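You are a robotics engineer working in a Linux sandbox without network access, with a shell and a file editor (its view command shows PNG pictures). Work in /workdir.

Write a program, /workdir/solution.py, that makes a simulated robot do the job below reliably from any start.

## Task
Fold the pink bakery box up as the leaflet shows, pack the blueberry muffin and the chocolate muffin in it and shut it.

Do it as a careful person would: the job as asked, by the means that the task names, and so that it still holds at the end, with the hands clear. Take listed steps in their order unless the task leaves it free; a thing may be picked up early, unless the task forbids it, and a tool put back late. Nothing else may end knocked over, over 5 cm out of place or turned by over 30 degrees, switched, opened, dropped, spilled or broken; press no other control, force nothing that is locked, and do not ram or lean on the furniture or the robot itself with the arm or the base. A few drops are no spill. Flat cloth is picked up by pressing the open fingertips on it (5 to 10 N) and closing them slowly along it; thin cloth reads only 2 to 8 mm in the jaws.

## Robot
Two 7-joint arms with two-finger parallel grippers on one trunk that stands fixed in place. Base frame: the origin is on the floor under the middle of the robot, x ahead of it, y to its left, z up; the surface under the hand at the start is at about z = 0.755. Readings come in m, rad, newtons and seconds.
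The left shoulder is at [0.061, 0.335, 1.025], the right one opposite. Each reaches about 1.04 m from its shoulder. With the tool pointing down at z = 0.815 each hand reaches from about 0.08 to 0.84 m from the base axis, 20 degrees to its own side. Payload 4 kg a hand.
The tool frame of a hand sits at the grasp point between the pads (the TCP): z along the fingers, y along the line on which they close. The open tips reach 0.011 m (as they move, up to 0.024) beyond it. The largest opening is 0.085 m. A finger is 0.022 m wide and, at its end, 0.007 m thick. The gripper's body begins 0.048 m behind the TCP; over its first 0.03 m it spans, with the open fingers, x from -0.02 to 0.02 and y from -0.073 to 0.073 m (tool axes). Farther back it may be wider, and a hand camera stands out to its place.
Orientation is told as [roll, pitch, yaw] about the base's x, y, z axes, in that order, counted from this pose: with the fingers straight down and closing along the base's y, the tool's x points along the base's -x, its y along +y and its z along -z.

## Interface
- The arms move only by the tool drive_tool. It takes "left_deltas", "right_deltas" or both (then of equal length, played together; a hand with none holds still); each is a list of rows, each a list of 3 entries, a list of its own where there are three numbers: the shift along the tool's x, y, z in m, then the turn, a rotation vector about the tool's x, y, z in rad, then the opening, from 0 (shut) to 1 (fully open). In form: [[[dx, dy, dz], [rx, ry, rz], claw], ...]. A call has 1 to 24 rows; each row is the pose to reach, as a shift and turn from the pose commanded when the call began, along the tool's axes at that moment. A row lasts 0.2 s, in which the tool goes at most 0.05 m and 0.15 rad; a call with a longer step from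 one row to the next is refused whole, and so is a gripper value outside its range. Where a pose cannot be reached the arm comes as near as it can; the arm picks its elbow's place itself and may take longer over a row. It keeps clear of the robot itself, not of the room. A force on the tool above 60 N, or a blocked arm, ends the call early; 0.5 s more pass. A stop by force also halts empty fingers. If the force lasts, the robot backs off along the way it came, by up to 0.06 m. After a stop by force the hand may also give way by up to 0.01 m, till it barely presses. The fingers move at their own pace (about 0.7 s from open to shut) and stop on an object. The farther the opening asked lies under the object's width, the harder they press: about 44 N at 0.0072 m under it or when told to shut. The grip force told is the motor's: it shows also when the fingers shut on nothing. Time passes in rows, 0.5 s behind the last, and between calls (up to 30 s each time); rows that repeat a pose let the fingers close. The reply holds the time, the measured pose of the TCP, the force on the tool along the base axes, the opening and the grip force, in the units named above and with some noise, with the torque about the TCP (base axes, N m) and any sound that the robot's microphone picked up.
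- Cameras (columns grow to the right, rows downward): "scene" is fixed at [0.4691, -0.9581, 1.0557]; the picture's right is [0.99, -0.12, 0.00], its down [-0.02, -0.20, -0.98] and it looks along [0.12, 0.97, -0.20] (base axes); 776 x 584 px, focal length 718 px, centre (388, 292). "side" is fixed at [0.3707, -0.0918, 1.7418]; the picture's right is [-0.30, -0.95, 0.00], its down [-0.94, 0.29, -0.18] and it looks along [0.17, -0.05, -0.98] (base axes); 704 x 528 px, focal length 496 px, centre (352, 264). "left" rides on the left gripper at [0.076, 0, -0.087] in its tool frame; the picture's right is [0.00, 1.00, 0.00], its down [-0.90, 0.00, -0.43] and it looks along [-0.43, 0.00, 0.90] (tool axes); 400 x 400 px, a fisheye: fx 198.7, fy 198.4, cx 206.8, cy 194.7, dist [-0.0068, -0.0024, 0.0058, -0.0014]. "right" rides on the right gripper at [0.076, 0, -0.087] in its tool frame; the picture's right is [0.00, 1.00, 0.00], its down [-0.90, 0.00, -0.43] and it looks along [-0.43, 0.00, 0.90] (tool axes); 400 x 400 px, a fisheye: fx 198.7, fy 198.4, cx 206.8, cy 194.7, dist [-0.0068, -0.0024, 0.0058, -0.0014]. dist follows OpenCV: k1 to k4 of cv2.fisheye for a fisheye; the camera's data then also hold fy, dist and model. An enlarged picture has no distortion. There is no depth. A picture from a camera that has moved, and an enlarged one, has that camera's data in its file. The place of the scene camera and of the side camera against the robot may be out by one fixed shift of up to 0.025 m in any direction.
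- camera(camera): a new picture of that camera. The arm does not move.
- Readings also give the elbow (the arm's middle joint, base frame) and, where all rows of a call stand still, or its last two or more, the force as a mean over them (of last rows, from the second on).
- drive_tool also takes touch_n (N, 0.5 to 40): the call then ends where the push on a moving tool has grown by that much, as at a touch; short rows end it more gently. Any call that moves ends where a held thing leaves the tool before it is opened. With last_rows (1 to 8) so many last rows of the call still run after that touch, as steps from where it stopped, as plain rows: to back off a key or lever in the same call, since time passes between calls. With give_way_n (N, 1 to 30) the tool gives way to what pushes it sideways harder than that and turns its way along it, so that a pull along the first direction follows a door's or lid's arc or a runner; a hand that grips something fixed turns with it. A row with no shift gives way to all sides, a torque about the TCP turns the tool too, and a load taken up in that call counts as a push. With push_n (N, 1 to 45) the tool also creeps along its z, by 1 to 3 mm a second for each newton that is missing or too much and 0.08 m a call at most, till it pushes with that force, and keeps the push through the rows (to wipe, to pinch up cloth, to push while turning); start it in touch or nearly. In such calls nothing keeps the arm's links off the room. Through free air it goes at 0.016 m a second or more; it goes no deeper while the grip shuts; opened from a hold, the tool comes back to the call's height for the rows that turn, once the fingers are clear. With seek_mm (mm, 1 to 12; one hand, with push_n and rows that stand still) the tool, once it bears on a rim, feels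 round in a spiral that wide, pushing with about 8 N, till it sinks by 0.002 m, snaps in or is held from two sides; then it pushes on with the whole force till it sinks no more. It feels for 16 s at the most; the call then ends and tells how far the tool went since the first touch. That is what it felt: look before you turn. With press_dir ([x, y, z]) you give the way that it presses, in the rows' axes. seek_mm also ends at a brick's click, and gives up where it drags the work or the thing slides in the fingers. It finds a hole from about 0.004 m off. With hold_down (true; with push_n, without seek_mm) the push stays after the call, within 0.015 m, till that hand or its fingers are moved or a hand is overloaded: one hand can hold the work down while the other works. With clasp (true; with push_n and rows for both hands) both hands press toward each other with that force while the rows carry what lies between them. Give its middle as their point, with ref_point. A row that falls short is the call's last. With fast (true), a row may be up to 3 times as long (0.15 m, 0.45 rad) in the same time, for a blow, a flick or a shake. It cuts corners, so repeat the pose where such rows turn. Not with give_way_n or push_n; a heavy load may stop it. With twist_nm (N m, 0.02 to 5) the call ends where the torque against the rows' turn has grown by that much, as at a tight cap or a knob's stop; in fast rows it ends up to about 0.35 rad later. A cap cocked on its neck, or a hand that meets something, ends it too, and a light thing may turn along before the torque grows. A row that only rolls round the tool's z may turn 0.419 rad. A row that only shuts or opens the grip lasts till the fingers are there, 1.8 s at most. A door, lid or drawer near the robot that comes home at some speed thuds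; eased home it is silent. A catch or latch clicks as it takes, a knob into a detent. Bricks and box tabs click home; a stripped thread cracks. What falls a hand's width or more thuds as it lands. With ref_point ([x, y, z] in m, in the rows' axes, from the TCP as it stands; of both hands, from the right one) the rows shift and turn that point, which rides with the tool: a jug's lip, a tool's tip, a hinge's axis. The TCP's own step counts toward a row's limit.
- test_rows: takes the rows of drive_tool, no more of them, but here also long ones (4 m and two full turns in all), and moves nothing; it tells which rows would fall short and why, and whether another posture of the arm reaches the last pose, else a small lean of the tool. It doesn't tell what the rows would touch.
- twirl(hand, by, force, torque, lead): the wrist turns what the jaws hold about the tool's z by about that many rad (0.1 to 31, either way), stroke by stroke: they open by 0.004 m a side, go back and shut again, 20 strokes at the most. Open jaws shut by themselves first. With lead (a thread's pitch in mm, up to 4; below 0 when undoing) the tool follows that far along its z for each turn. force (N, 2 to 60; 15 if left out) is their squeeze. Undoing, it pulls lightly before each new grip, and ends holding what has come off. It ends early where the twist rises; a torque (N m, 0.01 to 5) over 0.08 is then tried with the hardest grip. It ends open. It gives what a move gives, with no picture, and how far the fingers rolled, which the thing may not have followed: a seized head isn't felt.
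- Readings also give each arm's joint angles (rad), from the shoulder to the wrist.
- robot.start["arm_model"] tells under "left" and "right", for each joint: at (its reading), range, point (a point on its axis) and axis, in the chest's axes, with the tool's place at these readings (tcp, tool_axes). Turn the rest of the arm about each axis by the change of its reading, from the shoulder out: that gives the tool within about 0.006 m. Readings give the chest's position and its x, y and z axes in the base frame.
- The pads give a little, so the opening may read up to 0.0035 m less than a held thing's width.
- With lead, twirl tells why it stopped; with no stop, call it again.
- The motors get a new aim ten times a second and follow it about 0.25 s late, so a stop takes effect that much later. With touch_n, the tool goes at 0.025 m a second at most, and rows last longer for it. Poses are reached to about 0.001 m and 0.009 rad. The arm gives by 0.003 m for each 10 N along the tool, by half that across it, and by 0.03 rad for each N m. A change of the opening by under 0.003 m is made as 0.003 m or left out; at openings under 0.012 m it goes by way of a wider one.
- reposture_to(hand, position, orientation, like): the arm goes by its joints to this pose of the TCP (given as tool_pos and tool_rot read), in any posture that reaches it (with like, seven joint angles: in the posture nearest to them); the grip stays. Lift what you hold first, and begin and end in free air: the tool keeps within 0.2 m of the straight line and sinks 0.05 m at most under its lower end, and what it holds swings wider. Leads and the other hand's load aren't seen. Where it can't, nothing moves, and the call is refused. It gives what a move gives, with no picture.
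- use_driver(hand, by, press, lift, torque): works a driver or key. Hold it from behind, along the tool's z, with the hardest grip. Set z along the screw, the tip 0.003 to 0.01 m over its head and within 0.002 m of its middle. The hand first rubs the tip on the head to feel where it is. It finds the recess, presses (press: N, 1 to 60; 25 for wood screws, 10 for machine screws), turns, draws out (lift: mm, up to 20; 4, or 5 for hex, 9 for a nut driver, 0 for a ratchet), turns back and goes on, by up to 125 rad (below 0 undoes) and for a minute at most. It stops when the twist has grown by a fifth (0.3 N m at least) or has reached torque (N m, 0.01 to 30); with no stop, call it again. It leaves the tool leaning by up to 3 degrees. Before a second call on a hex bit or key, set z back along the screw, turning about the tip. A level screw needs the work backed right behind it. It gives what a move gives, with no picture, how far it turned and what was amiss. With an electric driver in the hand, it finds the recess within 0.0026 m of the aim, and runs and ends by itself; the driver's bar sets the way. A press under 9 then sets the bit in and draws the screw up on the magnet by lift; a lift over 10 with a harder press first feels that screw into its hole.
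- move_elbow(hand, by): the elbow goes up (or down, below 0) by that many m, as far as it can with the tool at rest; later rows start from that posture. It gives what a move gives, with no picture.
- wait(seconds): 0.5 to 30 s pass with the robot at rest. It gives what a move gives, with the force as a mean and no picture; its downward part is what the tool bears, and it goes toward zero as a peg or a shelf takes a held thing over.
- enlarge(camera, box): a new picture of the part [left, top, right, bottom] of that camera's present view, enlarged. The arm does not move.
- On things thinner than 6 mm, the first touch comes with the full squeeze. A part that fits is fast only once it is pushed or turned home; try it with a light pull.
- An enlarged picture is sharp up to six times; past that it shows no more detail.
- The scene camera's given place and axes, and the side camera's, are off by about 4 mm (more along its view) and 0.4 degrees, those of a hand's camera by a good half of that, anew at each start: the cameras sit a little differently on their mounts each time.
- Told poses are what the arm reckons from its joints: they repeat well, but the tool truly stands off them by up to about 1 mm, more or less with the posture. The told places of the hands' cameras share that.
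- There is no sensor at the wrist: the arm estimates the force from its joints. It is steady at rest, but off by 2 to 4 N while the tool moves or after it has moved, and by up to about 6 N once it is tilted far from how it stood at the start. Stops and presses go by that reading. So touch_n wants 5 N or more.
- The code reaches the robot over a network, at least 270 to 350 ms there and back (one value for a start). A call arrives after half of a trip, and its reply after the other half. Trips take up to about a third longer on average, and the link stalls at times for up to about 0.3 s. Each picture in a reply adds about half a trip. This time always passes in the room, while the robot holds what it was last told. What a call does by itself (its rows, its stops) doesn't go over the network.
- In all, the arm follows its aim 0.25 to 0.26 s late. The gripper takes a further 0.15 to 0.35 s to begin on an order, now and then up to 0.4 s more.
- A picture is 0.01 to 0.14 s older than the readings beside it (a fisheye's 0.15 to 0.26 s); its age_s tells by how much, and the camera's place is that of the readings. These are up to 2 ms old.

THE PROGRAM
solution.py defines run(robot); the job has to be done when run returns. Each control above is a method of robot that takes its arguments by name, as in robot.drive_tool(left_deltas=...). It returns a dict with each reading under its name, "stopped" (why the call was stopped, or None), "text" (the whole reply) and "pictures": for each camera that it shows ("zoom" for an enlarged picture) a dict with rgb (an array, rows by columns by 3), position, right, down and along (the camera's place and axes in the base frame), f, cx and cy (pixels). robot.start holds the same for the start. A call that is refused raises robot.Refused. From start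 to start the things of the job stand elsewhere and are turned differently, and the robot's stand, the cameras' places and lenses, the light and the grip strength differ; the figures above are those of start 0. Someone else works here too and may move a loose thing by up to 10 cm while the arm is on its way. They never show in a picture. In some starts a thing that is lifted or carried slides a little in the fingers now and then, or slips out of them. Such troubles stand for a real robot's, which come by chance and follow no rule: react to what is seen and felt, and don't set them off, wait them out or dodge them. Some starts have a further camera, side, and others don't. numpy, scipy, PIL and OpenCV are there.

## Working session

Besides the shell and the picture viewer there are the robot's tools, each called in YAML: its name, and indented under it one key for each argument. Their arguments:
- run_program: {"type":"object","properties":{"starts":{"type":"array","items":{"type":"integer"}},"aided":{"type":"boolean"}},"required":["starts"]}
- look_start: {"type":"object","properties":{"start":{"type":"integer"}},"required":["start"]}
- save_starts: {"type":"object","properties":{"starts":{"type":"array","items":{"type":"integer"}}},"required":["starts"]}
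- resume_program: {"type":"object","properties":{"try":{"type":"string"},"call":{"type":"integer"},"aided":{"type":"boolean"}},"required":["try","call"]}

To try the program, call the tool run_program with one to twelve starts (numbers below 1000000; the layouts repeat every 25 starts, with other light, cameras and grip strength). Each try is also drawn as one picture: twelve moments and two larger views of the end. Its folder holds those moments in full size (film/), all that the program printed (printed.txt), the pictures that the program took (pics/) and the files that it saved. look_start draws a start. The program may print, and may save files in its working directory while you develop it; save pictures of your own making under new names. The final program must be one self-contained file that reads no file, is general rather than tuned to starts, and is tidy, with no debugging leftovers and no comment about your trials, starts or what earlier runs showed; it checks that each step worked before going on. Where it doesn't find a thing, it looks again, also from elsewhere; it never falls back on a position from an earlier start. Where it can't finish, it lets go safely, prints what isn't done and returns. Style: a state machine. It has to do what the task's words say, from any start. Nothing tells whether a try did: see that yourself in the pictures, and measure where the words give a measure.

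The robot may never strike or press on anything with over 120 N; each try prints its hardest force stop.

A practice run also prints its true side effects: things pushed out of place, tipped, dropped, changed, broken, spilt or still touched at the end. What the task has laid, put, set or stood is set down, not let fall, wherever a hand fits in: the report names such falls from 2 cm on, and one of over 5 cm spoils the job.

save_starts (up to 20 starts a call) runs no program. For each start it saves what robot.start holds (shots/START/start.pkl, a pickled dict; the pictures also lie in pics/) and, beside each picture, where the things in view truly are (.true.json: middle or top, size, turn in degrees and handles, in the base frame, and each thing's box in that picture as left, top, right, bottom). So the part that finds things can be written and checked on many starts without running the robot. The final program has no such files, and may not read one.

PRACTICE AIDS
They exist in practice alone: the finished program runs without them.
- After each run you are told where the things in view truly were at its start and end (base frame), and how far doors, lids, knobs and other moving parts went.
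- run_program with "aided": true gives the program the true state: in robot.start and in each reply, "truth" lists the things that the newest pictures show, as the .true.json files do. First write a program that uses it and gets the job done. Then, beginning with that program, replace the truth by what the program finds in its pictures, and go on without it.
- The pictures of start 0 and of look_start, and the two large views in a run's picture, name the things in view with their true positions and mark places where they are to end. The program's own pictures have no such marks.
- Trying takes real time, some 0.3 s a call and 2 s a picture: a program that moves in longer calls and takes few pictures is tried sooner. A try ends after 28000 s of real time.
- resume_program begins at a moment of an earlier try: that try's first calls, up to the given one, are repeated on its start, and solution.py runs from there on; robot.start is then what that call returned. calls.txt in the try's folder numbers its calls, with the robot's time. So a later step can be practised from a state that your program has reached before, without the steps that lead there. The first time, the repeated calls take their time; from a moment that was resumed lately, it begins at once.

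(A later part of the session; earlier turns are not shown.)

run_program:
  starts: [22,2,9,13,15,18,23,10]
  aided: true

```text
start 22: the program ran to its end; ended at 336 s after 134 calls; force stops 0; side effects: none; picture: runs/043_start22/film.png
truly, at the start (base frame, m): pink bakery box middle [0.506, -0.135, 0.756], turned -91.0 degrees; blueberry muffin middle [0.478, 0.162, 0.787], turned 84.0 degrees; pink bakery box inside top [0.51, -0.135, 0.757], turned -91.0 degrees; chocolate muffin middle [0.577, 0.152, 0.787], turned 124.0 degrees; muffin board middle [0.528, 0.157, 0.761], turned -96.0 degrees; pink bakery box right outer wall middle [0.505, -0.242, 0.756], turned to -0.0 degrees (shut 90.0, open 0.0); pink bakery box right wall top middle [0.504, -0.275, 0.756], turned to -0.0 degrees (shut 90.0, open 0.0); pink bakery box right front ear middle [0.432, -0.226, 0.756], turned to -0.0 degrees (shut 90.0, open 0.0); pink bakery box right inner wall middle [0.504, -0.308, 0.756], turned to -0.0 degrees (shut 90.0, open 0.0); pink bakery box right back ear middle [0.577, -0.228, 0.756], turned to 0.0 degrees (shut 90.0, open 0.0); pink bakery box front wall middle [0.432, -0.134, 0.756], turned to 0.0 degrees (shut 90.0, open 0.0); pink bakery box left inner wall middle [0.508, 0.038, 0.756], turned to -0.0 degrees (shut 90.0, open 0.0); pink bakery box back wall middle [0.58, -0.136, 0.756], turned to -0.0 degrees (shut 90.0, open 0.0); pink bakery box right lid wing middle [0.653, -0.227, 0.756], turned to 0.0 degrees (shut 90.0, open 0.0); pink bakery box left wall top middle [0.507, 0.005, 0.756], turned to -0.0 degrees (shut 90.0, open 0.0); pink bakery box lid middle [0.654, -0.137, 0.756], turned to -0.0 degrees (shut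 90.0, open 0.0)
truly, at the end (base frame, m): pink bakery box middle [0.411, -0.188, 0.756], turned -91.0 degrees; blueberry muffin middle [0.478, 0.162, 0.787], turned 84.0 degrees; pink bakery box inside top [0.415, -0.188, 0.757], turned -91.0 degrees; chocolate muffin middle [0.577, 0.152, 0.787], turned 124.0 degrees; pink bakery box left wall top middle [0.413, -0.114, 0.819], turned to 73.6 degrees (shut 90.0, open 0.0); pink bakery box right wall top middle [0.41, -0.261, 0.818], turned to 89.3 degrees (shut 90.0, open 0.0); pink bakery box right lid wing middle [0.481, -0.279, 0.856], turned to 1.3 degrees (shut 90.0, open 0.0); pink bakery box left lid wing middle [0.485, -0.099, 0.856], turned to 0.0 degrees (shut 90.0, open 0.0); pink bakery box left outer wall middle [0.413, -0.112, 0.787], turned to 89.7 degrees (shut 90.0, open 0.0); pink bakery box right outer wall middle [0.41, -0.264, 0.787], turned to 89.6 degrees (shut 90.0, open 0.0); pink bakery box left front ear middle [0.388, -0.114, 0.785], turned to 89.4 degrees (shut 90.0, open 0.0); pink bakery box right front ear middle [0.385, -0.261, 0.785], turned to 89.4 degrees (shut 90.0, open 0.0); pink bakery box left inner wall middle [0.413, -0.117, 0.789], turned to 105.0 degrees (shut 90.0, open 0.0); pink bakery box right inner wall middle [0.41, -0.258, 0.788], turned to 90.0 degrees (shut 90.0, open 0.0); pink bakery box left back ear middle [0.447, -0.115, 0.789], turned to 89.3 degrees (shut 90.0, open 0.0); pink bakery box right back ear middle [0.444, -0.262, 0.789], turned to 89.2 degrees (shut 90.0, open 0.0)
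truly, parts that move: pink bakery box right outer wall turns from 90 (shut) to 0 (open) degrees: -0 at the start, -0 to 90.4 on the way, 89.6 at the end; pink bakery box right wall top turns from 90 (shut) to 0 (open) degrees: -0 at the start, -0 to 89.3 on the way, 89.3 at the end; pink bakery box right front ear turns from 90 (shut) to 0 (open) degrees: -0 at the start, -27.7 to 156.4 on the way, 89.4 at the end; pink bakery box right inner wall turns from 90 (shut) to 0 (open) degrees: -0 at the start, -0 to 106.5 on the way, 90 at the end; pink bakery box right back ear turns from 90 (shut) to 0 (open) degrees: 0 at the start, -10.8 to 148.7 on the way, 89.2 at the end; pink bakery box front wall turns from 90 (shut) to 0 (open) degrees: 0 at the start, 0 to 150.2 on the way, 90.6 at the end; pink bakery box left inner wall turns from 90 (shut) to 0 (open) degrees: -0 at the start, -0 to 107.7 on the way, 105 at the end; pink bakery box back wall turns from 90 (shut) to 0 (open) degrees: -0 at the start, -0 to 143.3 on the way, 73.2 at the end
not done: ('latch', -1)

start 2: the program ran to its end; ended at 230 s after 82 calls; force stops 0; side effects: muffin board was pushed out of place; picture: runs/043_start2/film.png
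truly, at the start (base frame, m): pink bakery box middle [0.542, -0.097, 0.756], turned -108.0 degrees; blueberry muffin middle [0.65, 0.065, 0.789], turned 179.0 degrees; pink bakery box inside top [0.546, -0.099, 0.757], turned -108.0 degrees; chocolate muffin middle [0.651, 0.165, 0.788], turned -141.0 degrees; pink bakery box right outer wall middle [0.509, -0.199, 0.756], turned to -0.0 degrees (shut 90.0, open 0.0); pink bakery box right wall top middle [0.498, -0.231, 0.756], turned to 0.0 degrees (shut 90.0, open 0.0); pink bakery box right front ear middle [0.444, -0.163, 0.756], turned to -0.0 degrees (shut 90.0, open 0.0); pink bakery box right back ear middle [0.582, -0.208, 0.756], turned to -0.0 degrees (shut 90.0, open 0.0); pink bakery box right inner wall middle [0.488, -0.262, 0.756], turned to 0.0 degrees (shut 90.0, open 0.0); pink bakery box front wall middle [0.472, -0.075, 0.756], turned to -0.0 degrees (shut 90.0, open 0.0); pink bakery box back wall middle [0.613, -0.121, 0.756], turned to 0.1 degrees (shut 90.0, open 0.0); pink bakery box right lid wing middle [0.654, -0.229, 0.756], turned to 0.0 degrees (shut 90.0, open 0.0); pink bakery box lid middle [0.683, -0.143, 0.756], turned to 0.0 degrees (shut 90.0, open 0.0); pink bakery box left front ear middle [0.502, 0.013, 0.756], turned to -0.0 degrees (shut 90.0, open 0.0); pink bakery box left outer wall middle [0.575, 0.004, 0.756], turned to 0.0 degrees (shut 90.0, open 0.0); pink bakery box left back ear middle [0.639, -0.032, 0.756], turned to 0.0 degrees (shut 90.0, open 0.0)
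truly, at the end (base frame, m): pink bakery box middle [0.465, -0.267, 0.761], turned -91.0 degrees; blueberry muffin middle [0.594, -0.092, 0.788], turned -156.0 degrees; pink bakery box inside top [0.469, -0.267, 0.761], turned -91.0 degrees; chocolate muffin middle [0.552, -0.001, 0.788], turned -119.0 degrees; pink bakery box left inner wall middle [0.468, -0.094, 0.761], turned to -0.3 degrees (shut 90.0, open 0.0); pink bakery box right inner wall middle [0.463, -0.44, 0.761], turned to 0.0 degrees (shut 90.0, open 0.0); pink bakery box left wall top middle [0.468, -0.127, 0.761], turned to -0.3 degrees (shut 90.0, open 0.0); pink bakery box right wall top middle [0.463, -0.407, 0.761], turned to 1.0 degrees (shut 90.0, open 0.0); pink bakery box left outer wall middle [0.467, -0.16, 0.761], turned to 0.3 degrees (shut 90.0, open 0.0); pink bakery box right outer wall middle [0.464, -0.374, 0.761], turned to 0.1 degrees (shut 90.0, open 0.0); pink bakery box left front ear middle [0.396, -0.174, 0.775], turned to -0.2 degrees (shut 90.0, open 0.0); pink bakery box right front ear middle [0.393, -0.358, 0.775], turned to -0.0 degrees (shut 90.0, open 0.0); muffin board middle [0.566, -0.047, 0.762], turned 23.0 degrees; pink bakery box left back ear middle [0.539, -0.176, 0.756], turned to -0.0 degrees (shut 90.0, open 0.0); pink bakery box right back ear middle [0.536, -0.36, 0.756], turned to 0.1 degrees (shut 90.0, open 0.0); pink bakery box front wall middle [0.393, -0.266, 0.775], turned to 13.6 degrees (shut 90.0, open 0.0)
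truly, parts that move: pink bakery box right outer wall turns from 90 (shut) to 0 (open) degrees: -0 at the start, -0 to 0.5 on the way, 0.1 at the end; pink bakery box right wall top turns from 90 (shut) to 0 (open) degrees: 0 at the start, 0 to 1.2 on the way, 1 at the end; pink bakery box right front ear turns from 90 (shut) to 0 (open) degrees: -0 at the start, -0 to -0 on the way, -0 at the end; pink bakery box right back ear turns from 90 (shut) to 0 (open) degrees: -0 at the start, -0 to 0.1 on the way, 0.1 at the end; pink bakery box right inner wall turns from 90 (shut) to 0 (open) degrees: 0 at the start, 0 to 0 on the way, 0 at the end; pink bakery box front wall turns from 90 (shut) to 0 (open) degrees: -0 at the start, -0 to 23.2 on the way, 13.6 at the end; pink bakery box back wall turns from 90 (shut) to 0 (open) degrees: 0.1 at the start, 0 to 60.8 on the way, 6 at the end; pink bakery box right lid wing turns from 90 (shut) to 0 (open) degrees: 0 at the start, 0 to 0.1 on the way, 0.1 at the end
not done: ('lift_lid',)

start 9: the program ran to its end; ended at 324 s after 129 calls; force stops 0; side effects: none; picture: runs/043_start9/film.png
truly, at the start (base frame, m): pink bakery box middle [0.545, -0.127, 0.756], turned -34.0 degrees; blueberry muffin middle [0.633, 0.186, 0.787], turned -67.0 degrees; pink bakery box inside top [0.547, -0.124, 0.757], turned -34.0 degrees; chocolate muffin middle [0.541, 0.147, 0.787], turned -27.0 degrees; muffin board middle [0.587, 0.167, 0.761], turned 113.0 degrees; pink bakery box left lid wing middle [0.552, 0.046, 0.756], turned to 0.0 degrees (shut 90.0, open 0.0); pink bakery box left front ear middle [0.428, -0.136, 0.756], turned to -0.0 degrees (shut 90.0, open 0.0); pink bakery box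 front wall middle [0.504, -0.189, 0.756], turned to 0.0 degrees (shut 90.0, open 0.0); pink bakery box left outer wall middle [0.456, -0.068, 0.756], turned to -0.0 degrees (shut 90.0, open 0.0); pink bakery box left wall top middle [0.428, -0.049, 0.756], turned to -0.0 degrees (shut 90.0, open 0.0); pink bakery box left inner wall middle [0.401, -0.031, 0.756], turned to -0.0 degrees (shut 90.0, open 0.0); pink bakery box left back ear middle [0.508, -0.016, 0.756], turned to 0.0 degrees (shut 90.0, open 0.0); pink bakery box tuck flap middle [0.666, 0.055, 0.756], turned to -0.0 degrees (shut 90.0, open 0.0); pink bakery box lid middle [0.627, -0.004, 0.756], turned to -0.0 degrees (shut 90.0, open 0.0); pink bakery box right front ear middle [0.582, -0.238, 0.756], turned to -0.0 degrees (shut 90.0, open 0.0); pink bakery box back wall middle [0.586, -0.065, 0.756], turned to -0.0 degrees (shut 90.0, open 0.0)
truly, at the end (base frame, m): pink bakery box middle [0.469, -0.188, 0.756], turned -92.0 degrees; blueberry muffin middle [0.633, 0.186, 0.787], turned -67.0 degrees; pink bakery box inside top [0.473, -0.188, 0.757], turned -92.0 degrees; chocolate muffin middle [0.541, 0.147, 0.787], turned -27.0 degrees; pink bakery box left wall top middle [0.472, -0.114, 0.819], turned to 73.5 degrees (shut 90.0, open 0.0); pink bakery box left lid wing middle [0.541, -0.1, 0.857], turned to 0.0 degrees (shut 90.0, open 0.0); pink bakery box right wall top middle [0.467, -0.261, 0.818], turned to 88.8 degrees (shut 90.0, open 0.0); pink bakery box right lid wing middle [0.535, -0.28, 0.857], turned to 1.2 degrees (shut 90.0, open 0.0); pink bakery box left outer wall middle [0.472, -0.112, 0.787], turned to 89.7 degrees (shut 90.0, open 0.0); pink bakery box right outer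 wall middle [0.467, -0.264, 0.787], turned to 89.6 degrees (shut 90.0, open 0.0); pink bakery box left front ear middle [0.447, -0.113, 0.785], turned to 89.4 degrees (shut 90.0, open 0.0); pink bakery box left inner wall middle [0.472, -0.117, 0.789], turned to 105.1 degrees (shut 90.0, open 0.0); pink bakery box right inner wall middle [0.467, -0.258, 0.788], turned to 90.5 degrees (shut 90.0, open 0.0); pink bakery box left back ear middle [0.505, -0.115, 0.789], turned to 89.8 degrees (shut 90.0, open 0.0); pink bakery box right back ear middle [0.5, -0.262, 0.789], turned to 89.2 degrees (shut 90.0, open 0.0); pink bakery box lid middle [0.538, -0.19, 0.857], turned to 3.8 degrees (shut 90.0, open 0.0)
truly, parts that move: pink bakery box left lid wing turns from 90 (shut) to 0 (open) degrees: 0 at the start, 0 to 0 on the way, 0 at the end; pink bakery box left front ear turns from 90 (shut) to 0 (open) degrees: -0 at the start, -27.7 to 152.8 on the way, 89.4 at the end; pink bakery box front wall turns from 90 (shut) to 0 (open) degrees: 0 at the start, 0 to 150.1 on the way, 90.7 at the end; pink bakery box left outer wall turns from 90 (shut) to 0 (open) degrees: -0 at the start, -0 to 90.4 on the way, 89.7 at the end; pink bakery box left wall top turns from 90 (shut) to 0 (open) degrees: -0 at the start, -0 to 73.6 on the way, 73.5 at the end; pink bakery box left inner wall turns from 90 (shut) to 0 (open) degrees: -0 at the start, -0 to 107.5 on the way, 105.1 at the end; pink bakery box left back ear turns from 90 (shut) to 0 (open) degrees: 0 at the start, -10 to 152.8 on the way, 89.8 at the end; pink bakery box tuck flap turns from 90 (shut) to 0 (open) degrees: -0 at the start, -0 to 1.6 on the way, 1 at the end
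not done: ('latch', -1)

start 13: the program ran to its end; ended at 487 s after 190 calls; force stops 0; side effects: none; picture: runs/043_start13/film.png
truly, at the start (base frame, m): pink bakery box middle [0.45, -0.239, 0.756], turned -110.0 degrees; blueberry muffin middle [0.485, 0.03, 0.787], turned 105.0 degrees; pink bakery box inside top [0.453, -0.24, 0.757], turned -110.0 degrees; chocolate muffin middle [0.581, 0.055, 0.787], turned 145.0 degrees; pink bakery box right back ear middle [0.485, -0.35, 0.756], turned to 0.0 degrees (shut 90.0, open 0.0); pink bakery box right wall top middle [0.401, -0.37, 0.756], turned to -0.0 degrees (shut 90.0, open 0.0); pink bakery box right inner wall middle [0.389, -0.401, 0.756], turned to -0.0 degrees (shut 90.0, open 0.0); pink bakery box right lid wing middle [0.557, -0.375, 0.756], turned to 0.0 degrees (shut 90.0, open 0.0); muffin board middle [0.533, 0.043, 0.761], turned -75.0 degrees; pink bakery box right outer wall middle [0.412, -0.339, 0.756], turned to -0.0 degrees (shut 90.0, open 0.0); pink bakery box back wall middle [0.52, -0.265, 0.756], turned to -0.0 degrees (shut 90.0, open 0.0); pink bakery box lid middle [0.588, -0.291, 0.756], turned to -0.0 degrees (shut 90.0, open 0.0); pink bakery box right front ear middle [0.35, -0.3, 0.756], turned to -0.0 degrees (shut 90.0, open 0.0); pink bakery box left inner wall middle [0.51, -0.077, 0.756], turned to -0.0 degrees (shut 90.0, open 0.0); pink bakery box tuck flap middle [0.654, -0.315, 0.756], turned to -0.0 degrees (shut 90.0, open 0.0); pink bakery box left wall top middle [0.499, -0.107, 0.756], turned to -0.0 degrees (shut 90.0, open 0.0)
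truly, at the end (base frame, m): pink bakery box middle [0.419, -0.3, 0.756], turned -93.0 degrees; pink bakery box right wall top middle [0.415, -0.373, 0.818], turned to 89.8 degrees (shut 90.0, open 0.0); pink bakery box left wall top middle [0.423, -0.226, 0.818], turned to 87.3 degrees (shut 90.0, open 0.0); pink bakery box right front ear middle [0.39, -0.372, 0.785], turned to 89.3 degrees (shut 90.0, open 0.0); pink bakery box right outer wall middle [0.415, -0.376, 0.787], turned to 89.6 degrees (shut 90.0, open 0.0); pink bakery box left outer wall middle [0.423, -0.224, 0.787], turned to 89.6 degrees (shut 90.0, open 0.0); pink bakery box left front ear middle [0.398, -0.225, 0.785], turned to 89.3 degrees (shut 90.0, open 0.0); pink bakery box right inner wall middle [0.415, -0.371, 0.788], turned to 89.5 degrees (shut 90.0, open 0.0); pink bakery box left inner wall middle [0.423, -0.229, 0.788], turned to 92.0 degrees (shut 90.0, open 0.0); pink bakery box right lid wing middle [0.417, -0.364, 0.794], turned to 98.0 degrees (shut 90.0, open 0.0); pink bakery box left lid wing middle [0.424, -0.235, 0.794], turned to 96.7 degrees (shut 90.0, open 0.0); pink bakery box lid middle [0.419, -0.3, 0.816], turned to 91.5 degrees (shut 90.0, open 0.0); pink bakery box tuck flap middle [0.377, -0.297, 0.786], turned to 88.1 degrees (shut 90.0, open 0.0); pink bakery box front wall middle [0.375, -0.297, 0.787], turned to 89.4 degrees (shut 90.0, open 0.0); pink bakery box back wall middle [0.462, -0.302, 0.787], turned to 91.0 degrees (shut 90.0, open 0.0); muffin board middle [0.533, 0.043, 0.761], turned -75.0 degrees
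truly, parts that move: pink bakery box right back ear turns from 90 (shut) to 0 (open) degrees: 0 at the start, -7.3 to 152.7 on the way, 89.4 at the end; pink bakery box right wall top turns from 90 (shut) to 0 (open) degrees: -0 at the start, -0 to 89.9 on the way, 89.8 at the end; pink bakery box right inner wall turns from 90 (shut) to 0 (open) degrees: -0 at the start, -0 to 105.9 on the way, 89.5 at the end; pink bakery box right lid wing turns from 90 (shut) to 0 (open) degrees: 0 at the start, -0.7 to 166.6 on the way, 98 at the end; pink bakery box right outer wall turns from 90 (shut) to 0 (open) degrees: -0 at the start, -0 to 90.4 on the way, 89.6 at the end; pink bakery box back wall turns from 90 (shut) to 0 (open) degrees: -0 at the start, -0 to 141.5 on the way, 91 at the end; pink bakery box lid turns from 90 (shut) to 0 (open) degrees: -0 at the start, -0 to 91.5 on the way, 91.5 at the end; pink bakery box right front ear turns from 90 (shut) to 0 (open) degrees: -0 at the start, -27.7 to 154.9 on the way, 89.3 at the end
done None

start 15: the program ran to its end; ended at 342 s after 129 calls; force stops 0; side effects: none; picture: runs/043_start15/film.png
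truly, at the start (base frame, m): pink bakery box middle [0.523, -0.042, 0.756], turned -109.0 degrees; blueberry muffin middle [0.573, 0.266, 0.787], turned 62.0 degrees; pink bakery box inside top [0.527, -0.043, 0.757], turned -109.0 degrees; chocolate muffin middle [0.661, 0.219, 0.787], turned 102.0 degrees; pink bakery box right wall top middle [0.479, -0.175, 0.756], turned to -0.0 degrees (shut 90.0, open 0.0); pink bakery box right inner wall middle [0.468, -0.206, 0.756], turned to -0.0 degrees (shut 90.0, open 0.0); pink bakery box right outer wall middle [0.489, -0.143, 0.756], turned to -0.0 degrees (shut 90.0, open 0.0); pink bakery box right back ear middle [0.563, -0.152, 0.756], turned to 0.0 degrees (shut 90.0, open 0.0); pink bakery box right front ear middle [0.425, -0.106, 0.756], turned to -0.0 degrees (shut 90.0, open 0.0); pink bakery box right lid wing middle [0.635, -0.174, 0.756], turned to 0.0 degrees (shut 90.0, open 0.0); pink bakery box back wall middle [0.594, -0.066, 0.756], turned to -0.0 degrees (shut 90.0, open 0.0); muffin board middle [0.617, 0.242, 0.761], turned -118.0 degrees; pink bakery box front wall middle [0.453, -0.018, 0.756], turned to 0.0 degrees (shut 90.0, open 0.0); pink bakery box lid middle [0.664, -0.089, 0.756], turned to -0.0 degrees (shut 90.0, open 0.0); pink bakery box left inner wall middle [0.579, 0.122, 0.756], turned to -0.0 degrees (shut 90.0, open 0.0); pink bakery box left front ear middle [0.484, 0.069, 0.756], turned to -0.0 degrees (shut 90.0, open 0.0)
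truly, at the end (base frame, m): pink bakery box middle [0.466, -0.192, 0.756], turned -95.0 degrees; blueberry muffin middle [0.573, 0.266, 0.787], turned 62.0 degrees; pink bakery box inside top [0.47, -0.193, 0.757], turned -95.0 degrees; chocolate muffin middle [0.661, 0.219, 0.787], turned 102.0 degrees; pink bakery box right lid wing middle [0.524, -0.288, 0.857], turned to 1.3 degrees (shut 90.0, open 0.0); pink bakery box left lid wing middle [0.541, -0.108, 0.857], turned to 0.0 degrees (shut 90.0, open 0.0); pink bakery box right wall top middle [0.459, -0.266, 0.818], turned to 91.9 degrees (shut 90.0, open 0.0); pink bakery box left wall top middle [0.472, -0.119, 0.819], turned to 73.5 degrees (shut 90.0, open 0.0); pink bakery box right outer wall middle [0.459, -0.268, 0.787], turned to 89.6 degrees (shut 90.0, open 0.0); pink bakery box left outer wall middle [0.473, -0.117, 0.787], turned to 89.7 degrees (shut 90.0, open 0.0); pink bakery box left front ear middle [0.448, -0.117, 0.785], turned to 89.4 degrees (shut 90.0, open 0.0); pink bakery box right inner wall middle [0.459, -0.263, 0.788], turned to 87.5 degrees (shut 90.0, open 0.0); pink bakery box left inner wall middle [0.472, -0.122, 0.789], turned to 105.2 degrees (shut 90.0, open 0.0); pink bakery box right back ear middle [0.492, -0.268, 0.789], turned to 89.6 degrees (shut 90.0, open 0.0); pink bakery box left back ear middle [0.505, -0.122, 0.789], turned to 89.3 degrees (shut 90.0, open 0.0); pink bakery box lid middle [0.533, -0.198, 0.858], turned to 4.7 degrees (shut 90.0, open 0.0)
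truly, parts that move: pink bakery box right wall top turns from 90 (shut) to 0 (open) degrees: -0 at the start, -0 to 102 on the way, 91.9 at the end; pink bakery box right inner wall turns from 90 (shut) to 0 (open) degrees: -0 at the start, -0 to 105.6 on the way, 87.5 at the end; pink bakery box right outer wall turns from 90 (shut) to 0 (open) degrees: -0 at the start, -0 to 90.4 on the way, 89.6 at the end; pink bakery box right back ear turns from 90 (shut) to 0 (open) degrees: 0 at the start, -8.9 to 152.8 on the way, 89.6 at the end; pink bakery box right front ear turns from 90 (shut) to 0 (open) degrees: -0 at the start, -27.7 to 155.4 on the way, 89.4 at the end; pink bakery box right lid wing turns from 90 (shut) to 0 (open) degrees: 0 at the start, 0 to 1.3 on the way, 1.3 at the end; pink bakery box back wall turns from 90 (shut) to 0 (open) degrees: -0 at the start, -0 to 142.3 on the way, 74.9 at the end; pink bakery box front wall turns from 90 (shut) to 0 (open) degrees: 0 at the start, 0 to 150.3 on the way, 90.4 at the end
not done: ('latch', -1)

start 18: the program ran to its end; ended at 59 s after 30 calls; force stops 0; side effects: none; picture: runs/043_start18/film.png
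truly, at the start (base frame, m): pink bakery box middle [0.45, -0.042, 0.756], turned -90.0 degrees; blueberry muffin middle [0.548, 0.237, 0.788], turned -67.0 degrees; pink bakery box inside top [0.454, -0.042, 0.757], turned -90.0 degrees; chocolate muffin middle [0.456, 0.199, 0.788], turned -27.0 degrees; muffin board middle [0.502, 0.218, 0.762], turned 113.0 degrees; pink bakery box left inner wall middle [0.449, 0.131, 0.756], turned to -0.1 degrees (shut 90.0, open 0.0); pink bakery box right outer wall middle [0.451, -0.149, 0.756], turned to 0.0 degrees (shut 90.0, open 0.0); pink bakery box left wall top middle [0.45, 0.098, 0.756], turned to -0.1 degrees (shut 90.0, open 0.0); pink bakery box right wall top middle [0.451, -0.183, 0.756], turned to -0.0 degrees (shut 90.0, open 0.0); pink bakery box right front ear middle [0.378, -0.135, 0.756], turned to 0.0 degrees (shut 90.0, open 0.0); pink bakery box right back ear middle [0.523, -0.134, 0.756], turned to 0.0 degrees (shut 90.0, open 0.0); pink bakery box front wall middle [0.376, -0.043, 0.756], turned to 0.0 degrees (shut 90.0, open 0.0); pink bakery box right inner wall middle [0.451, -0.215, 0.756], turned to -0.0 degrees (shut 90.0, open 0.0); pink bakery box back wall middle [0.525, -0.042, 0.756], turned to -0.0 degrees (shut 90.0, open 0.0); pink bakery box left outer wall middle [0.45, 0.065, 0.756], turned to 0.1 degrees (shut 90.0, open 0.0); pink bakery box left back ear middle [0.522, 0.05, 0.756], turned to 0.0 degrees (shut 90.0, open 0.0)
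truly, at the end (base frame, m): pink bakery box middle [0.421, -0.184, 0.778], turned -92.0 degrees; blueberry muffin middle [0.557, 0.231, 0.787], turned -59.0 degrees; pink bakery box inside top [0.425, -0.185, 0.777], turned -92.0 degrees; chocolate muffin middle [0.471, 0.18, 0.787], turned -19.0 degrees; pink bakery box left inner wall middle [0.429, -0.012, 0.779], turned to -0.0 degrees (shut 90.0, open 0.0); pink bakery box left wall top middle [0.427, -0.044, 0.779], turned to 0.2 degrees (shut 90.0, open 0.0); pink bakery box left front ear middle [0.363, -0.09, 0.816], turned to 0.0 degrees (shut 90.0, open 0.0); pink bakery box left outer wall middle [0.426, -0.077, 0.778], turned to 0.5 degrees (shut 90.0, open 0.0); pink bakery box right inner wall middle [0.414, -0.357, 0.779], turned to -0.0 degrees (shut 90.0, open 0.0); pink bakery box right wall top middle [0.415, -0.325, 0.779], turned to 0.1 degrees (shut 90.0, open 0.0); pink bakery box left back ear middle [0.491, -0.095, 0.756], turned to 0.6 degrees (shut 90.0, open 0.0); pink bakery box right outer wall middle [0.416, -0.291, 0.778], turned to 0.5 degrees (shut 90.0, open 0.0); pink bakery box right back ear middle [0.483, -0.279, 0.756], turned to 0.1 degrees (shut 90.0, open 0.0); pink bakery box right lid wing middle [0.559, -0.281, 0.756], turned to 0.1 degrees (shut 90.0, open 0.0); pink bakery box front wall middle [0.358, -0.182, 0.817], turned to 1.3 degrees (shut 90.0, open 0.0); pink bakery box right front ear middle [0.355, -0.274, 0.816], turned to 0.0 degrees (shut 90.0, open 0.0)
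truly, parts that move: pink bakery box left inner wall turns from 90 (shut) to 0 (open) degrees: -0.1 at the start, -0.1 to -0 on the way, -0 at the end; pink bakery box right outer wall turns from 90 (shut) to 0 (open) degrees: 0 at the start, 0 to 0.5 on the way, 0.5 at the end; pink bakery box left wall top turns from 90 (shut) to 0 (open) degrees: -0.1 at the start, -0.1 to 0.2 on the way, 0.2 at the end; pink bakery box right wall top turns from 90 (shut) to 0 (open) degrees: -0 at the start, -0 to 0.1 on the way, 0.1 at the end; pink bakery box right front ear turns from 90 (shut) to 0 (open) degrees: 0 at the start, 0 to 0 on the way, 0 at the end; pink bakery box right back ear turns from 90 (shut) to 0 (open) degrees: 0 at the start, 0 to 0.1 on the way, 0.1 at the end; pink bakery box front wall turns from 90 (shut) to 0 (open) degrees: 0 at the start, 0 to 5.9 on the way, 1.3 at the end; pink bakery box right inner wall turns from 90 (shut) to 0 (open) degrees: -0 at the start, -0 to -0 on the way, -0 at the end

start 23: the program ran to its end; ended at 554 s after 225 calls; force stops 0; side effects: muffin blueberry broken; picture: runs/043_start23/film.png
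truly, at the start (base frame, m): pink bakery box middle [0.493, -0.063, 0.756], turned -52.0 degrees; blueberry muffin middle [0.498, 0.259, 0.787], turned 73.0 degrees; pink bakery box inside top [0.496, -0.06, 0.757], turned -52.0 degrees; chocolate muffin middle [0.594, 0.23, 0.787], turned 113.0 degrees; pink bakery box right front ear middle [0.493, -0.18, 0.756], turned to -0.0 degrees (shut 90.0, open 0.0); pink bakery box right outer wall middle [0.559, -0.147, 0.756], turned to -0.0 degrees (shut 90.0, open 0.0); pink bakery box right wall top middle [0.58, -0.173, 0.756], turned to -0.0 degrees (shut 90.0, open 0.0); pink bakery box right inner wall middle [0.6, -0.199, 0.756], turned to -0.0 degrees (shut 90.0, open 0.0); pink bakery box front wall middle [0.435, -0.108, 0.756], turned to 0.0 degrees (shut 90.0, open 0.0); pink bakery box right back ear middle [0.607, -0.09, 0.756], turned to 0.0 degrees (shut 90.0, open 0.0); muffin board middle [0.546, 0.244, 0.761], turned -107.0 degrees; pink bakery box back wall middle [0.552, -0.016, 0.756], turned to -0.0 degrees (shut 90.0, open 0.0); pink bakery box left front ear middle [0.379, -0.035, 0.756], turned to -0.0 degrees (shut 90.0, open 0.0); pink bakery box right lid wing middle [0.665, -0.042, 0.756], turned to 0.0 degrees (shut 90.0, open 0.0); pink bakery box left lid wing middle [0.554, 0.1, 0.756], turned to 0.0 degrees (shut 90.0, open 0.0); pink bakery box left outer wall middle [0.427, 0.022, 0.756], turned to -0.0 degrees (shut 90.0, open 0.0)
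truly, at the end (base frame, m): pink bakery box middle [0.509, -0.196, 0.756], turned -70.0 degrees; blueberry muffin middle [0.503, -0.15, 0.769], turned 46.0 degrees; chocolate muffin middle [0.534, -0.216, 0.777], turned 66.0 degrees; pink bakery box left wall top middle [0.484, -0.127, 0.818], turned to 87.7 degrees (shut 90.0, open 0.0); pink bakery box left lid wing middle [0.481, -0.134, 0.824], turned to 89.0 degrees (shut 90.0, open 0.0); pink bakery box right wall top middle [0.534, -0.266, 0.818], turned to 89.2 degrees (shut 90.0, open 0.0); pink bakery box right lid wing middle [0.526, -0.259, 0.824], turned to 97.0 degrees (shut 90.0, open 0.0); pink bakery box left outer wall middle [0.484, -0.125, 0.787], turned to 89.6 degrees (shut 90.0, open 0.0); pink bakery box right outer wall middle [0.535, -0.268, 0.787], turned to 89.6 degrees (shut 90.0, open 0.0); pink bakery box tuck flap middle [0.461, -0.214, 0.854], turned to 61.8 degrees (shut 90.0, open 0.0); pink bakery box lid middle [0.517, -0.194, 0.842], turned to 53.8 degrees (shut 90.0, open 0.0); pink bakery box front wall middle [0.469, -0.211, 0.787], turned to 90.8 degrees (shut 90.0, open 0.0); pink bakery box back wall middle [0.55, -0.182, 0.787], turned to 91.1 degrees (shut 90.0, open 0.0); muffin board middle [0.546, 0.244, 0.761], turned -107.0 degrees
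truly, parts that move: pink bakery box right front ear turns from 90 (shut) to 0 (open) degrees: -0 at the start, -27.7 to 156.5 on the way, 89.4 at the end; pink bakery box right outer wall turns from 90 (shut) to 0 (open) degrees: -0 at the start, -0 to 90.4 on the way, 89.6 at the end; pink bakery box right wall top turns from 90 (shut) to 0 (open) degrees: -0 at the start, -0 to 89.3 on the way, 89.2 at the end; pink bakery box right inner wall turns from 90 (shut) to 0 (open) degrees: -0 at the start, -0 to 106.6 on the way, 90.1 at the end; pink bakery box front wall turns from 90 (shut) to 0 (open) degrees: 0 at the start, 0 to 149.5 on the way, 90.8 at the end; pink bakery box right back ear turns from 90 (shut) to 0 (open) degrees: 0 at the start, -9.6 to 147 on the way, 89.4 at the end; pink bakery box back wall turns from 90 (shut) to 0 (open) degrees: -0 at the start, -0 to 142.7 on the way, 91.1 at the end; pink bakery box left front ear turns from 90 (shut) to 0 (open) degrees: -0 at the start, -27.7 to 156 on the way, 89.4 at the end
not done: ('shut',)

start 10: the program ran to its end; ended at 274 s after 101 calls; force stops 0; side effects: none; picture: runs/043_start10/film.png
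truly, at the start (base frame, m): pink bakery box middle [0.46, -0.143, 0.756], turned -51.0 degrees; blueberry muffin middle [0.472, 0.162, 0.787], turned 116.0 degrees; pink bakery box inside top [0.463, -0.14, 0.757], turned -51.0 degrees; chocolate muffin middle [0.563, 0.205, 0.787], turned 156.0 degrees; muffin board middle [0.517, 0.183, 0.761], turned -64.0 degrees; pink bakery box right outer wall middle [0.527, -0.226, 0.756], turned to -0.0 degrees (shut 90.0, open 0.0); pink bakery box right front ear middle [0.461, -0.26, 0.756], turned to -0.0 degrees (shut 90.0, open 0.0); pink bakery box right wall top middle [0.548, -0.252, 0.756], turned to -0.0 degrees (shut 90.0, open 0.0); pink bakery box right inner wall middle [0.568, -0.278, 0.756], turned to -0.0 degrees (shut 90.0, open 0.0); pink bakery box front wall middle [0.402, -0.189, 0.756], turned to 0.0 degrees (shut 90.0, open 0.0); pink bakery box left lid wing middle [0.519, 0.02, 0.756], turned to 0.0 degrees (shut 90.0, open 0.0); pink bakery box right back ear middle [0.575, -0.169, 0.756], turned to 0.0 degrees (shut 90.0, open 0.0); pink bakery box back wall middle [0.519, -0.096, 0.756], turned to -0.0 degrees (shut 90.0, open 0.0); pink bakery box left back ear middle [0.459, -0.025, 0.756], turned to 0.0 degrees (shut 90.0, open 0.0); pink bakery box tuck flap middle [0.631, -0.007, 0.756], turned to -0.0 degrees (shut 90.0, open 0.0); pink bakery box right lid wing middle [0.632, -0.121, 0.756], turned to 0.0 degrees (shut 90.0, open 0.0)
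truly, at the end (base frame, m): pink bakery box middle [0.421, -0.19, 0.756], turned -90.0 degrees; blueberry muffin middle [0.472, 0.162, 0.787], turned 116.0 degrees; pink bakery box inside top [0.425, -0.19, 0.757], turned -90.0 degrees; chocolate muffin middle [0.563, 0.205, 0.787], turned 156.0 degrees; pink bakery box right wall top middle [0.42, -0.263, 0.818], turned to 88.2 degrees (shut 90.0, open 0.0); pink bakery box right front ear middle [0.395, -0.263, 0.785], turned to 89.3 degrees (shut 90.0, open 0.0); pink bakery box left inner wall middle [0.421, -0.057, 0.834], turned to 4.9 degrees (shut 90.0, open 0.0); pink bakery box front wall middle [0.377, -0.189, 0.787], turned to 89.9 degrees (shut 90.0, open 0.0); pink bakery box right inner wall middle [0.42, -0.261, 0.788], turned to 91.1 degrees (shut 90.0, open 0.0); pink bakery box right outer wall middle [0.42, -0.266, 0.787], turned to 89.6 degrees (shut 90.0, open 0.0); pink bakery box left wall top middle [0.421, -0.072, 0.805], turned to 10.7 degrees (shut 90.0, open 0.0); pink bakery box right back ear middle [0.446, -0.263, 0.786], turned to 89.3 degrees (shut 90.0, open 0.0); pink bakery box right lid wing middle [0.463, -0.28, 0.86], turned to 1.3 degrees (shut 90.0, open 0.0); pink bakery box lid middle [0.464, -0.19, 0.86], turned to 4.6 degrees (shut 90.0, open 0.0); pink bakery box left outer wall middle [0.421, -0.093, 0.779], turned to 48.7 degrees (shut 90.0, open 0.0); pink bakery box back wall middle [0.465, -0.19, 0.787], turned to 88.1 degrees (shut 90.0, open 0.0)
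truly, parts that move: pink bakery box right outer wall turns from 90 (shut) to 0 (open) degrees: -0 at the start, -0 to 90.4 on the way, 89.6 at the end; pink bakery box right front ear turns from 90 (shut) to 0 (open) degrees: -0 at the start, -27.7 to 158 on the way, 89.3 at the end; pink bakery box right wall top turns from 90 (shut) to 0 (open) degrees: -0 at the start, -0 to 88.2 on the way, 88.2 at the end; pink bakery box right inner wall turns from 90 (shut) to 0 (open) degrees: -0 at the start, -0 to 106.1 on the way, 91.1 at the end; pink bakery box front wall turns from 90 (shut) to 0 (open) degrees: 0 at the start, 0 to 150.4 on the way, 89.9 at the end; pink bakery box left lid wing turns from 90 (shut) to 0 (open) degrees: 0 at the start, 0 to 0 on the way, 0 at the end; pink bakery box right back ear turns from 90 (shut) to 0 (open) degrees: 0 at the start, -10.1 to 149.2 on the way, 89.3 at the end; pink bakery box back wall turns from 90 (shut) to 0 (open) degrees: -0 at the start, -0 to 143 on the way, 88.1 at the end
```

```bash
cd /workdir; cat > lg.sh <<'E'
#!/bin/bash
# lg.sh run start [from line] [to line]
echo "== $2"; sed -n "${3:-1},${4:-999}p" runs/$1_start$2/log.txt | sed 's/; the commanded pose is now the measured one//; s/\.0\b//g' | grep -v "^STOP" | cut -c1-190
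E
chmod +x lg.sh; ./lg.sh 043 22 9; ./lg.sh 043 23 12; ./lg.sh 043 10 8; ./lg.sh 043 18;  ./lg.sh 043 13 12; for s in 22 9 13 15 23 10; do grep -h "place" runs/043_start$s/log.txt; done
```

```text
== 22
[74] t=202 fold_ears 1 (415, -189, -91) [-0.  1.] rfe=91 rbe=87
thickness 6.4
[90] t=245 fold_side 1 (414, -189, -91) [ 0. -1.] fro=90 rfe=89 rbe=89 ro=90 rt=82 ri=98
  TXT 91 ['heard: click']
[95] t=255 latch 1 (413, -188, -91) [-1. -1.] rt=89 ri=90
thickness 6.4
[113] t=300 fold_side -1 (411, -187, -91) [-1. -2.] lfe=89 lo=90 lt=73 li=105
[120] t=311 latch -1 (411, -188, -91) [1. 0.] 
[127] t=323 latch -1 (411, -188, -91) [0. 0.] 
[134] t=334 latch -1 (411, -188, -91) [0. 0.] 
not done: ('latch', -1)
== 23
[89] t=252 latch 1 (471, -188, -92) [0. 0.] rt=89 ri=90
thickness 6.3
[107] t=295 fold_side -1 (470, -188, -92) [ 0. -1.] lfe=89 lo=90 lt=81 li=98
  TXT 108 ['heard: click']
[114] t=307 latch -1 (470, -188, -92) [0. 0.] lt=88 li=91
[128] t=333 pack chocolate muffin (475, -188, -92) [-0.2  5. ] fro=89 bac=67 lid=3
    {'choc': [29, 7, 2, 0]}
pack: the muffin is not between the fingers
[139] t=348 pack blueberry muffin (475, -188, -92) [0. 0.] 
    {'blue': [456, -9, 865, 33]}
  TXT 140 ['heard: thud']
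    {'blue': [-52, -70, -8, 82]}
[152] t=372 pack blueberry muffin (472, -201, -96) [13.1 -2.5] bac=65
    {'blue': [-48, 11, -6, 82], 'choc': [27, 6, 2, 0]}
[173] t=429 fold_far_flaps (475, -203, -96) [1.7 3.2] bac=89 tuc=62 lw=96
    {'blue': [-48, 11, -6, 82], 'choc': [27, 6, 2, 0]}
[186] t=462 fold_near_wing (475, -203, -96) [0. 0.] rw=97
[199] t=491 shut (485, -200, -88) [-4.   9.6] bac=91 lid=53 lw=89
    {'blue': [-47, 11, -6, 82], 'choc': [27, 6, 2, 0]}
[212] t=521 shut (497, -199, -79) [-0.6 12. ] 
    {'blue': [-46, 10, -6, 82], 'choc': [27, 11, 2, 0]}
[225] t=552 shut (509, -196, -70) [-0.7 12.4] 
    {'blue': [-45, 10, -6, 82], 'choc': [27, 17, 2, 0]}
not done: ('shut',)
== 10
[68] t=187 fold_ears 1 (421, -189, -90) [0. 1.] bac=78 rfe=93 rbe=87
thickness 6.3
[84] t=234 fold_side 1 (421, -190, -90) [ 1. -0.] fro=90 bac=76 rfe=89 rbe=89 ro=90 rt=79 ri=100
  TXT 85 ['heard: click']
[89] t=245 latch 1 (421, -190, -90) [0. 0.] bac=88 rt=88 ri=91
  TXT 96 ['left hand out of reach, approached as far as the arm can: row 9 (row 9: joint 6, 7 at its end (1 is at the shoulder); short by 0.009 m and 0.105 rad)']
fold_side: a hand fell short
  TXT 98 ['left hand out of reach, approached as far as the arm can: row 1 (row 1: joint 6, 7 at its end (1 is at the shoulder); short by 0.007 m and 0 rad)']
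TROUBLE 98 a hand fell short
[101] t=273 trouble (421, -190, -90) [0. 0.] lbe=90 lo=49 lt=11 li=5
== 18
    {'blue': [548, 237, 768, 1], 'choc': [456, 199, 768, 1]}
[9] t=10 survey (450, -42, -90) [0. 0.] 
[15] t=23 place (415, -184, -92) [-6.   1.9] 
    {'blue': [557, 231, 767, 0], 'choc': [471, 180, 767, 0]}
[24] t=48 lift_lid (421, -184, -92) [-0.2  6. ] bac=31
  TXT 25 ['left hand out of reach, approached as far as the arm can: row 2 (row 2: joint 7 at its end (1 is at the shoulder); short by 0.006 m and 0.105 rad)']
fold_back: a hand fell short
  TXT 27 ['right hand out of reach, approached as far as the arm can: row 19 (row 19: joint 6, 7 at its end (1 is at the shoulder); short by 0.007 m and 0.122 rad)']
TROUBLE 27 a hand fell short
[30] t=57 trouble (421, -184, -92) [0. 0.] 
== 13
[89] t=261 latch 1 (415, -300, -97) [0. 0.] rt=90 ri=90
  TXT 97 ['stopped in row 14 (left hand): the held thing left the tool']
thickness 6.4
[108] t=305 fold_side -1 (413, -300, -97) [ 0.2 -2. ] lo=90 lt=82 li=97
  TXT 109 ['heard: click']
[115] t=317 latch -1 (413, -300, -97) [0. 0.] lt=88 li=92
[129] t=342 pack blueberry muffin (417, -300, -97) [-0.5  4. ] bac=67 lid=4
    {'blue': [29, 8, 2, 0]}
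[143] t=366 pack chocolate muffin (417, -299, -97) [-1.  -0.1] bac=64
    {'choc': [-29, 16, 2, 0]}
[164] t=422 fold_far_flaps (419, -299, -96) [-0.2  2. ] bac=89 tuc=64 lw=97
[177] t=454 fold_near_wing (420, -299, -96) [-0.1  1. ] rw=98
[190] t=484 shut (419, -300, -93) [ 1.1 -0.9] lid=92 tuc=88
done None
[15] t=21 place (418.0, -189.0, -88.0) [-0.9  8.4] 
[21] t=32 place (412.0, -190.0, -88.0) [0.  2.3] 
[16] t=25 place (468.0, -190.0, -89.0) [-0.   6.4] 
[15] t=35 place (413.0, -301.0, -93.0) [1.  3.6] 
[15] t=24 place (465.0, -192.0, -93.0) [2.  5.4] 
[15] t=25 place (467.0, -191.0, -89.0) [1.  5.4] 
[15] t=21 place (417.0, -190.0, -87.0) [0.1 7.1] 
```

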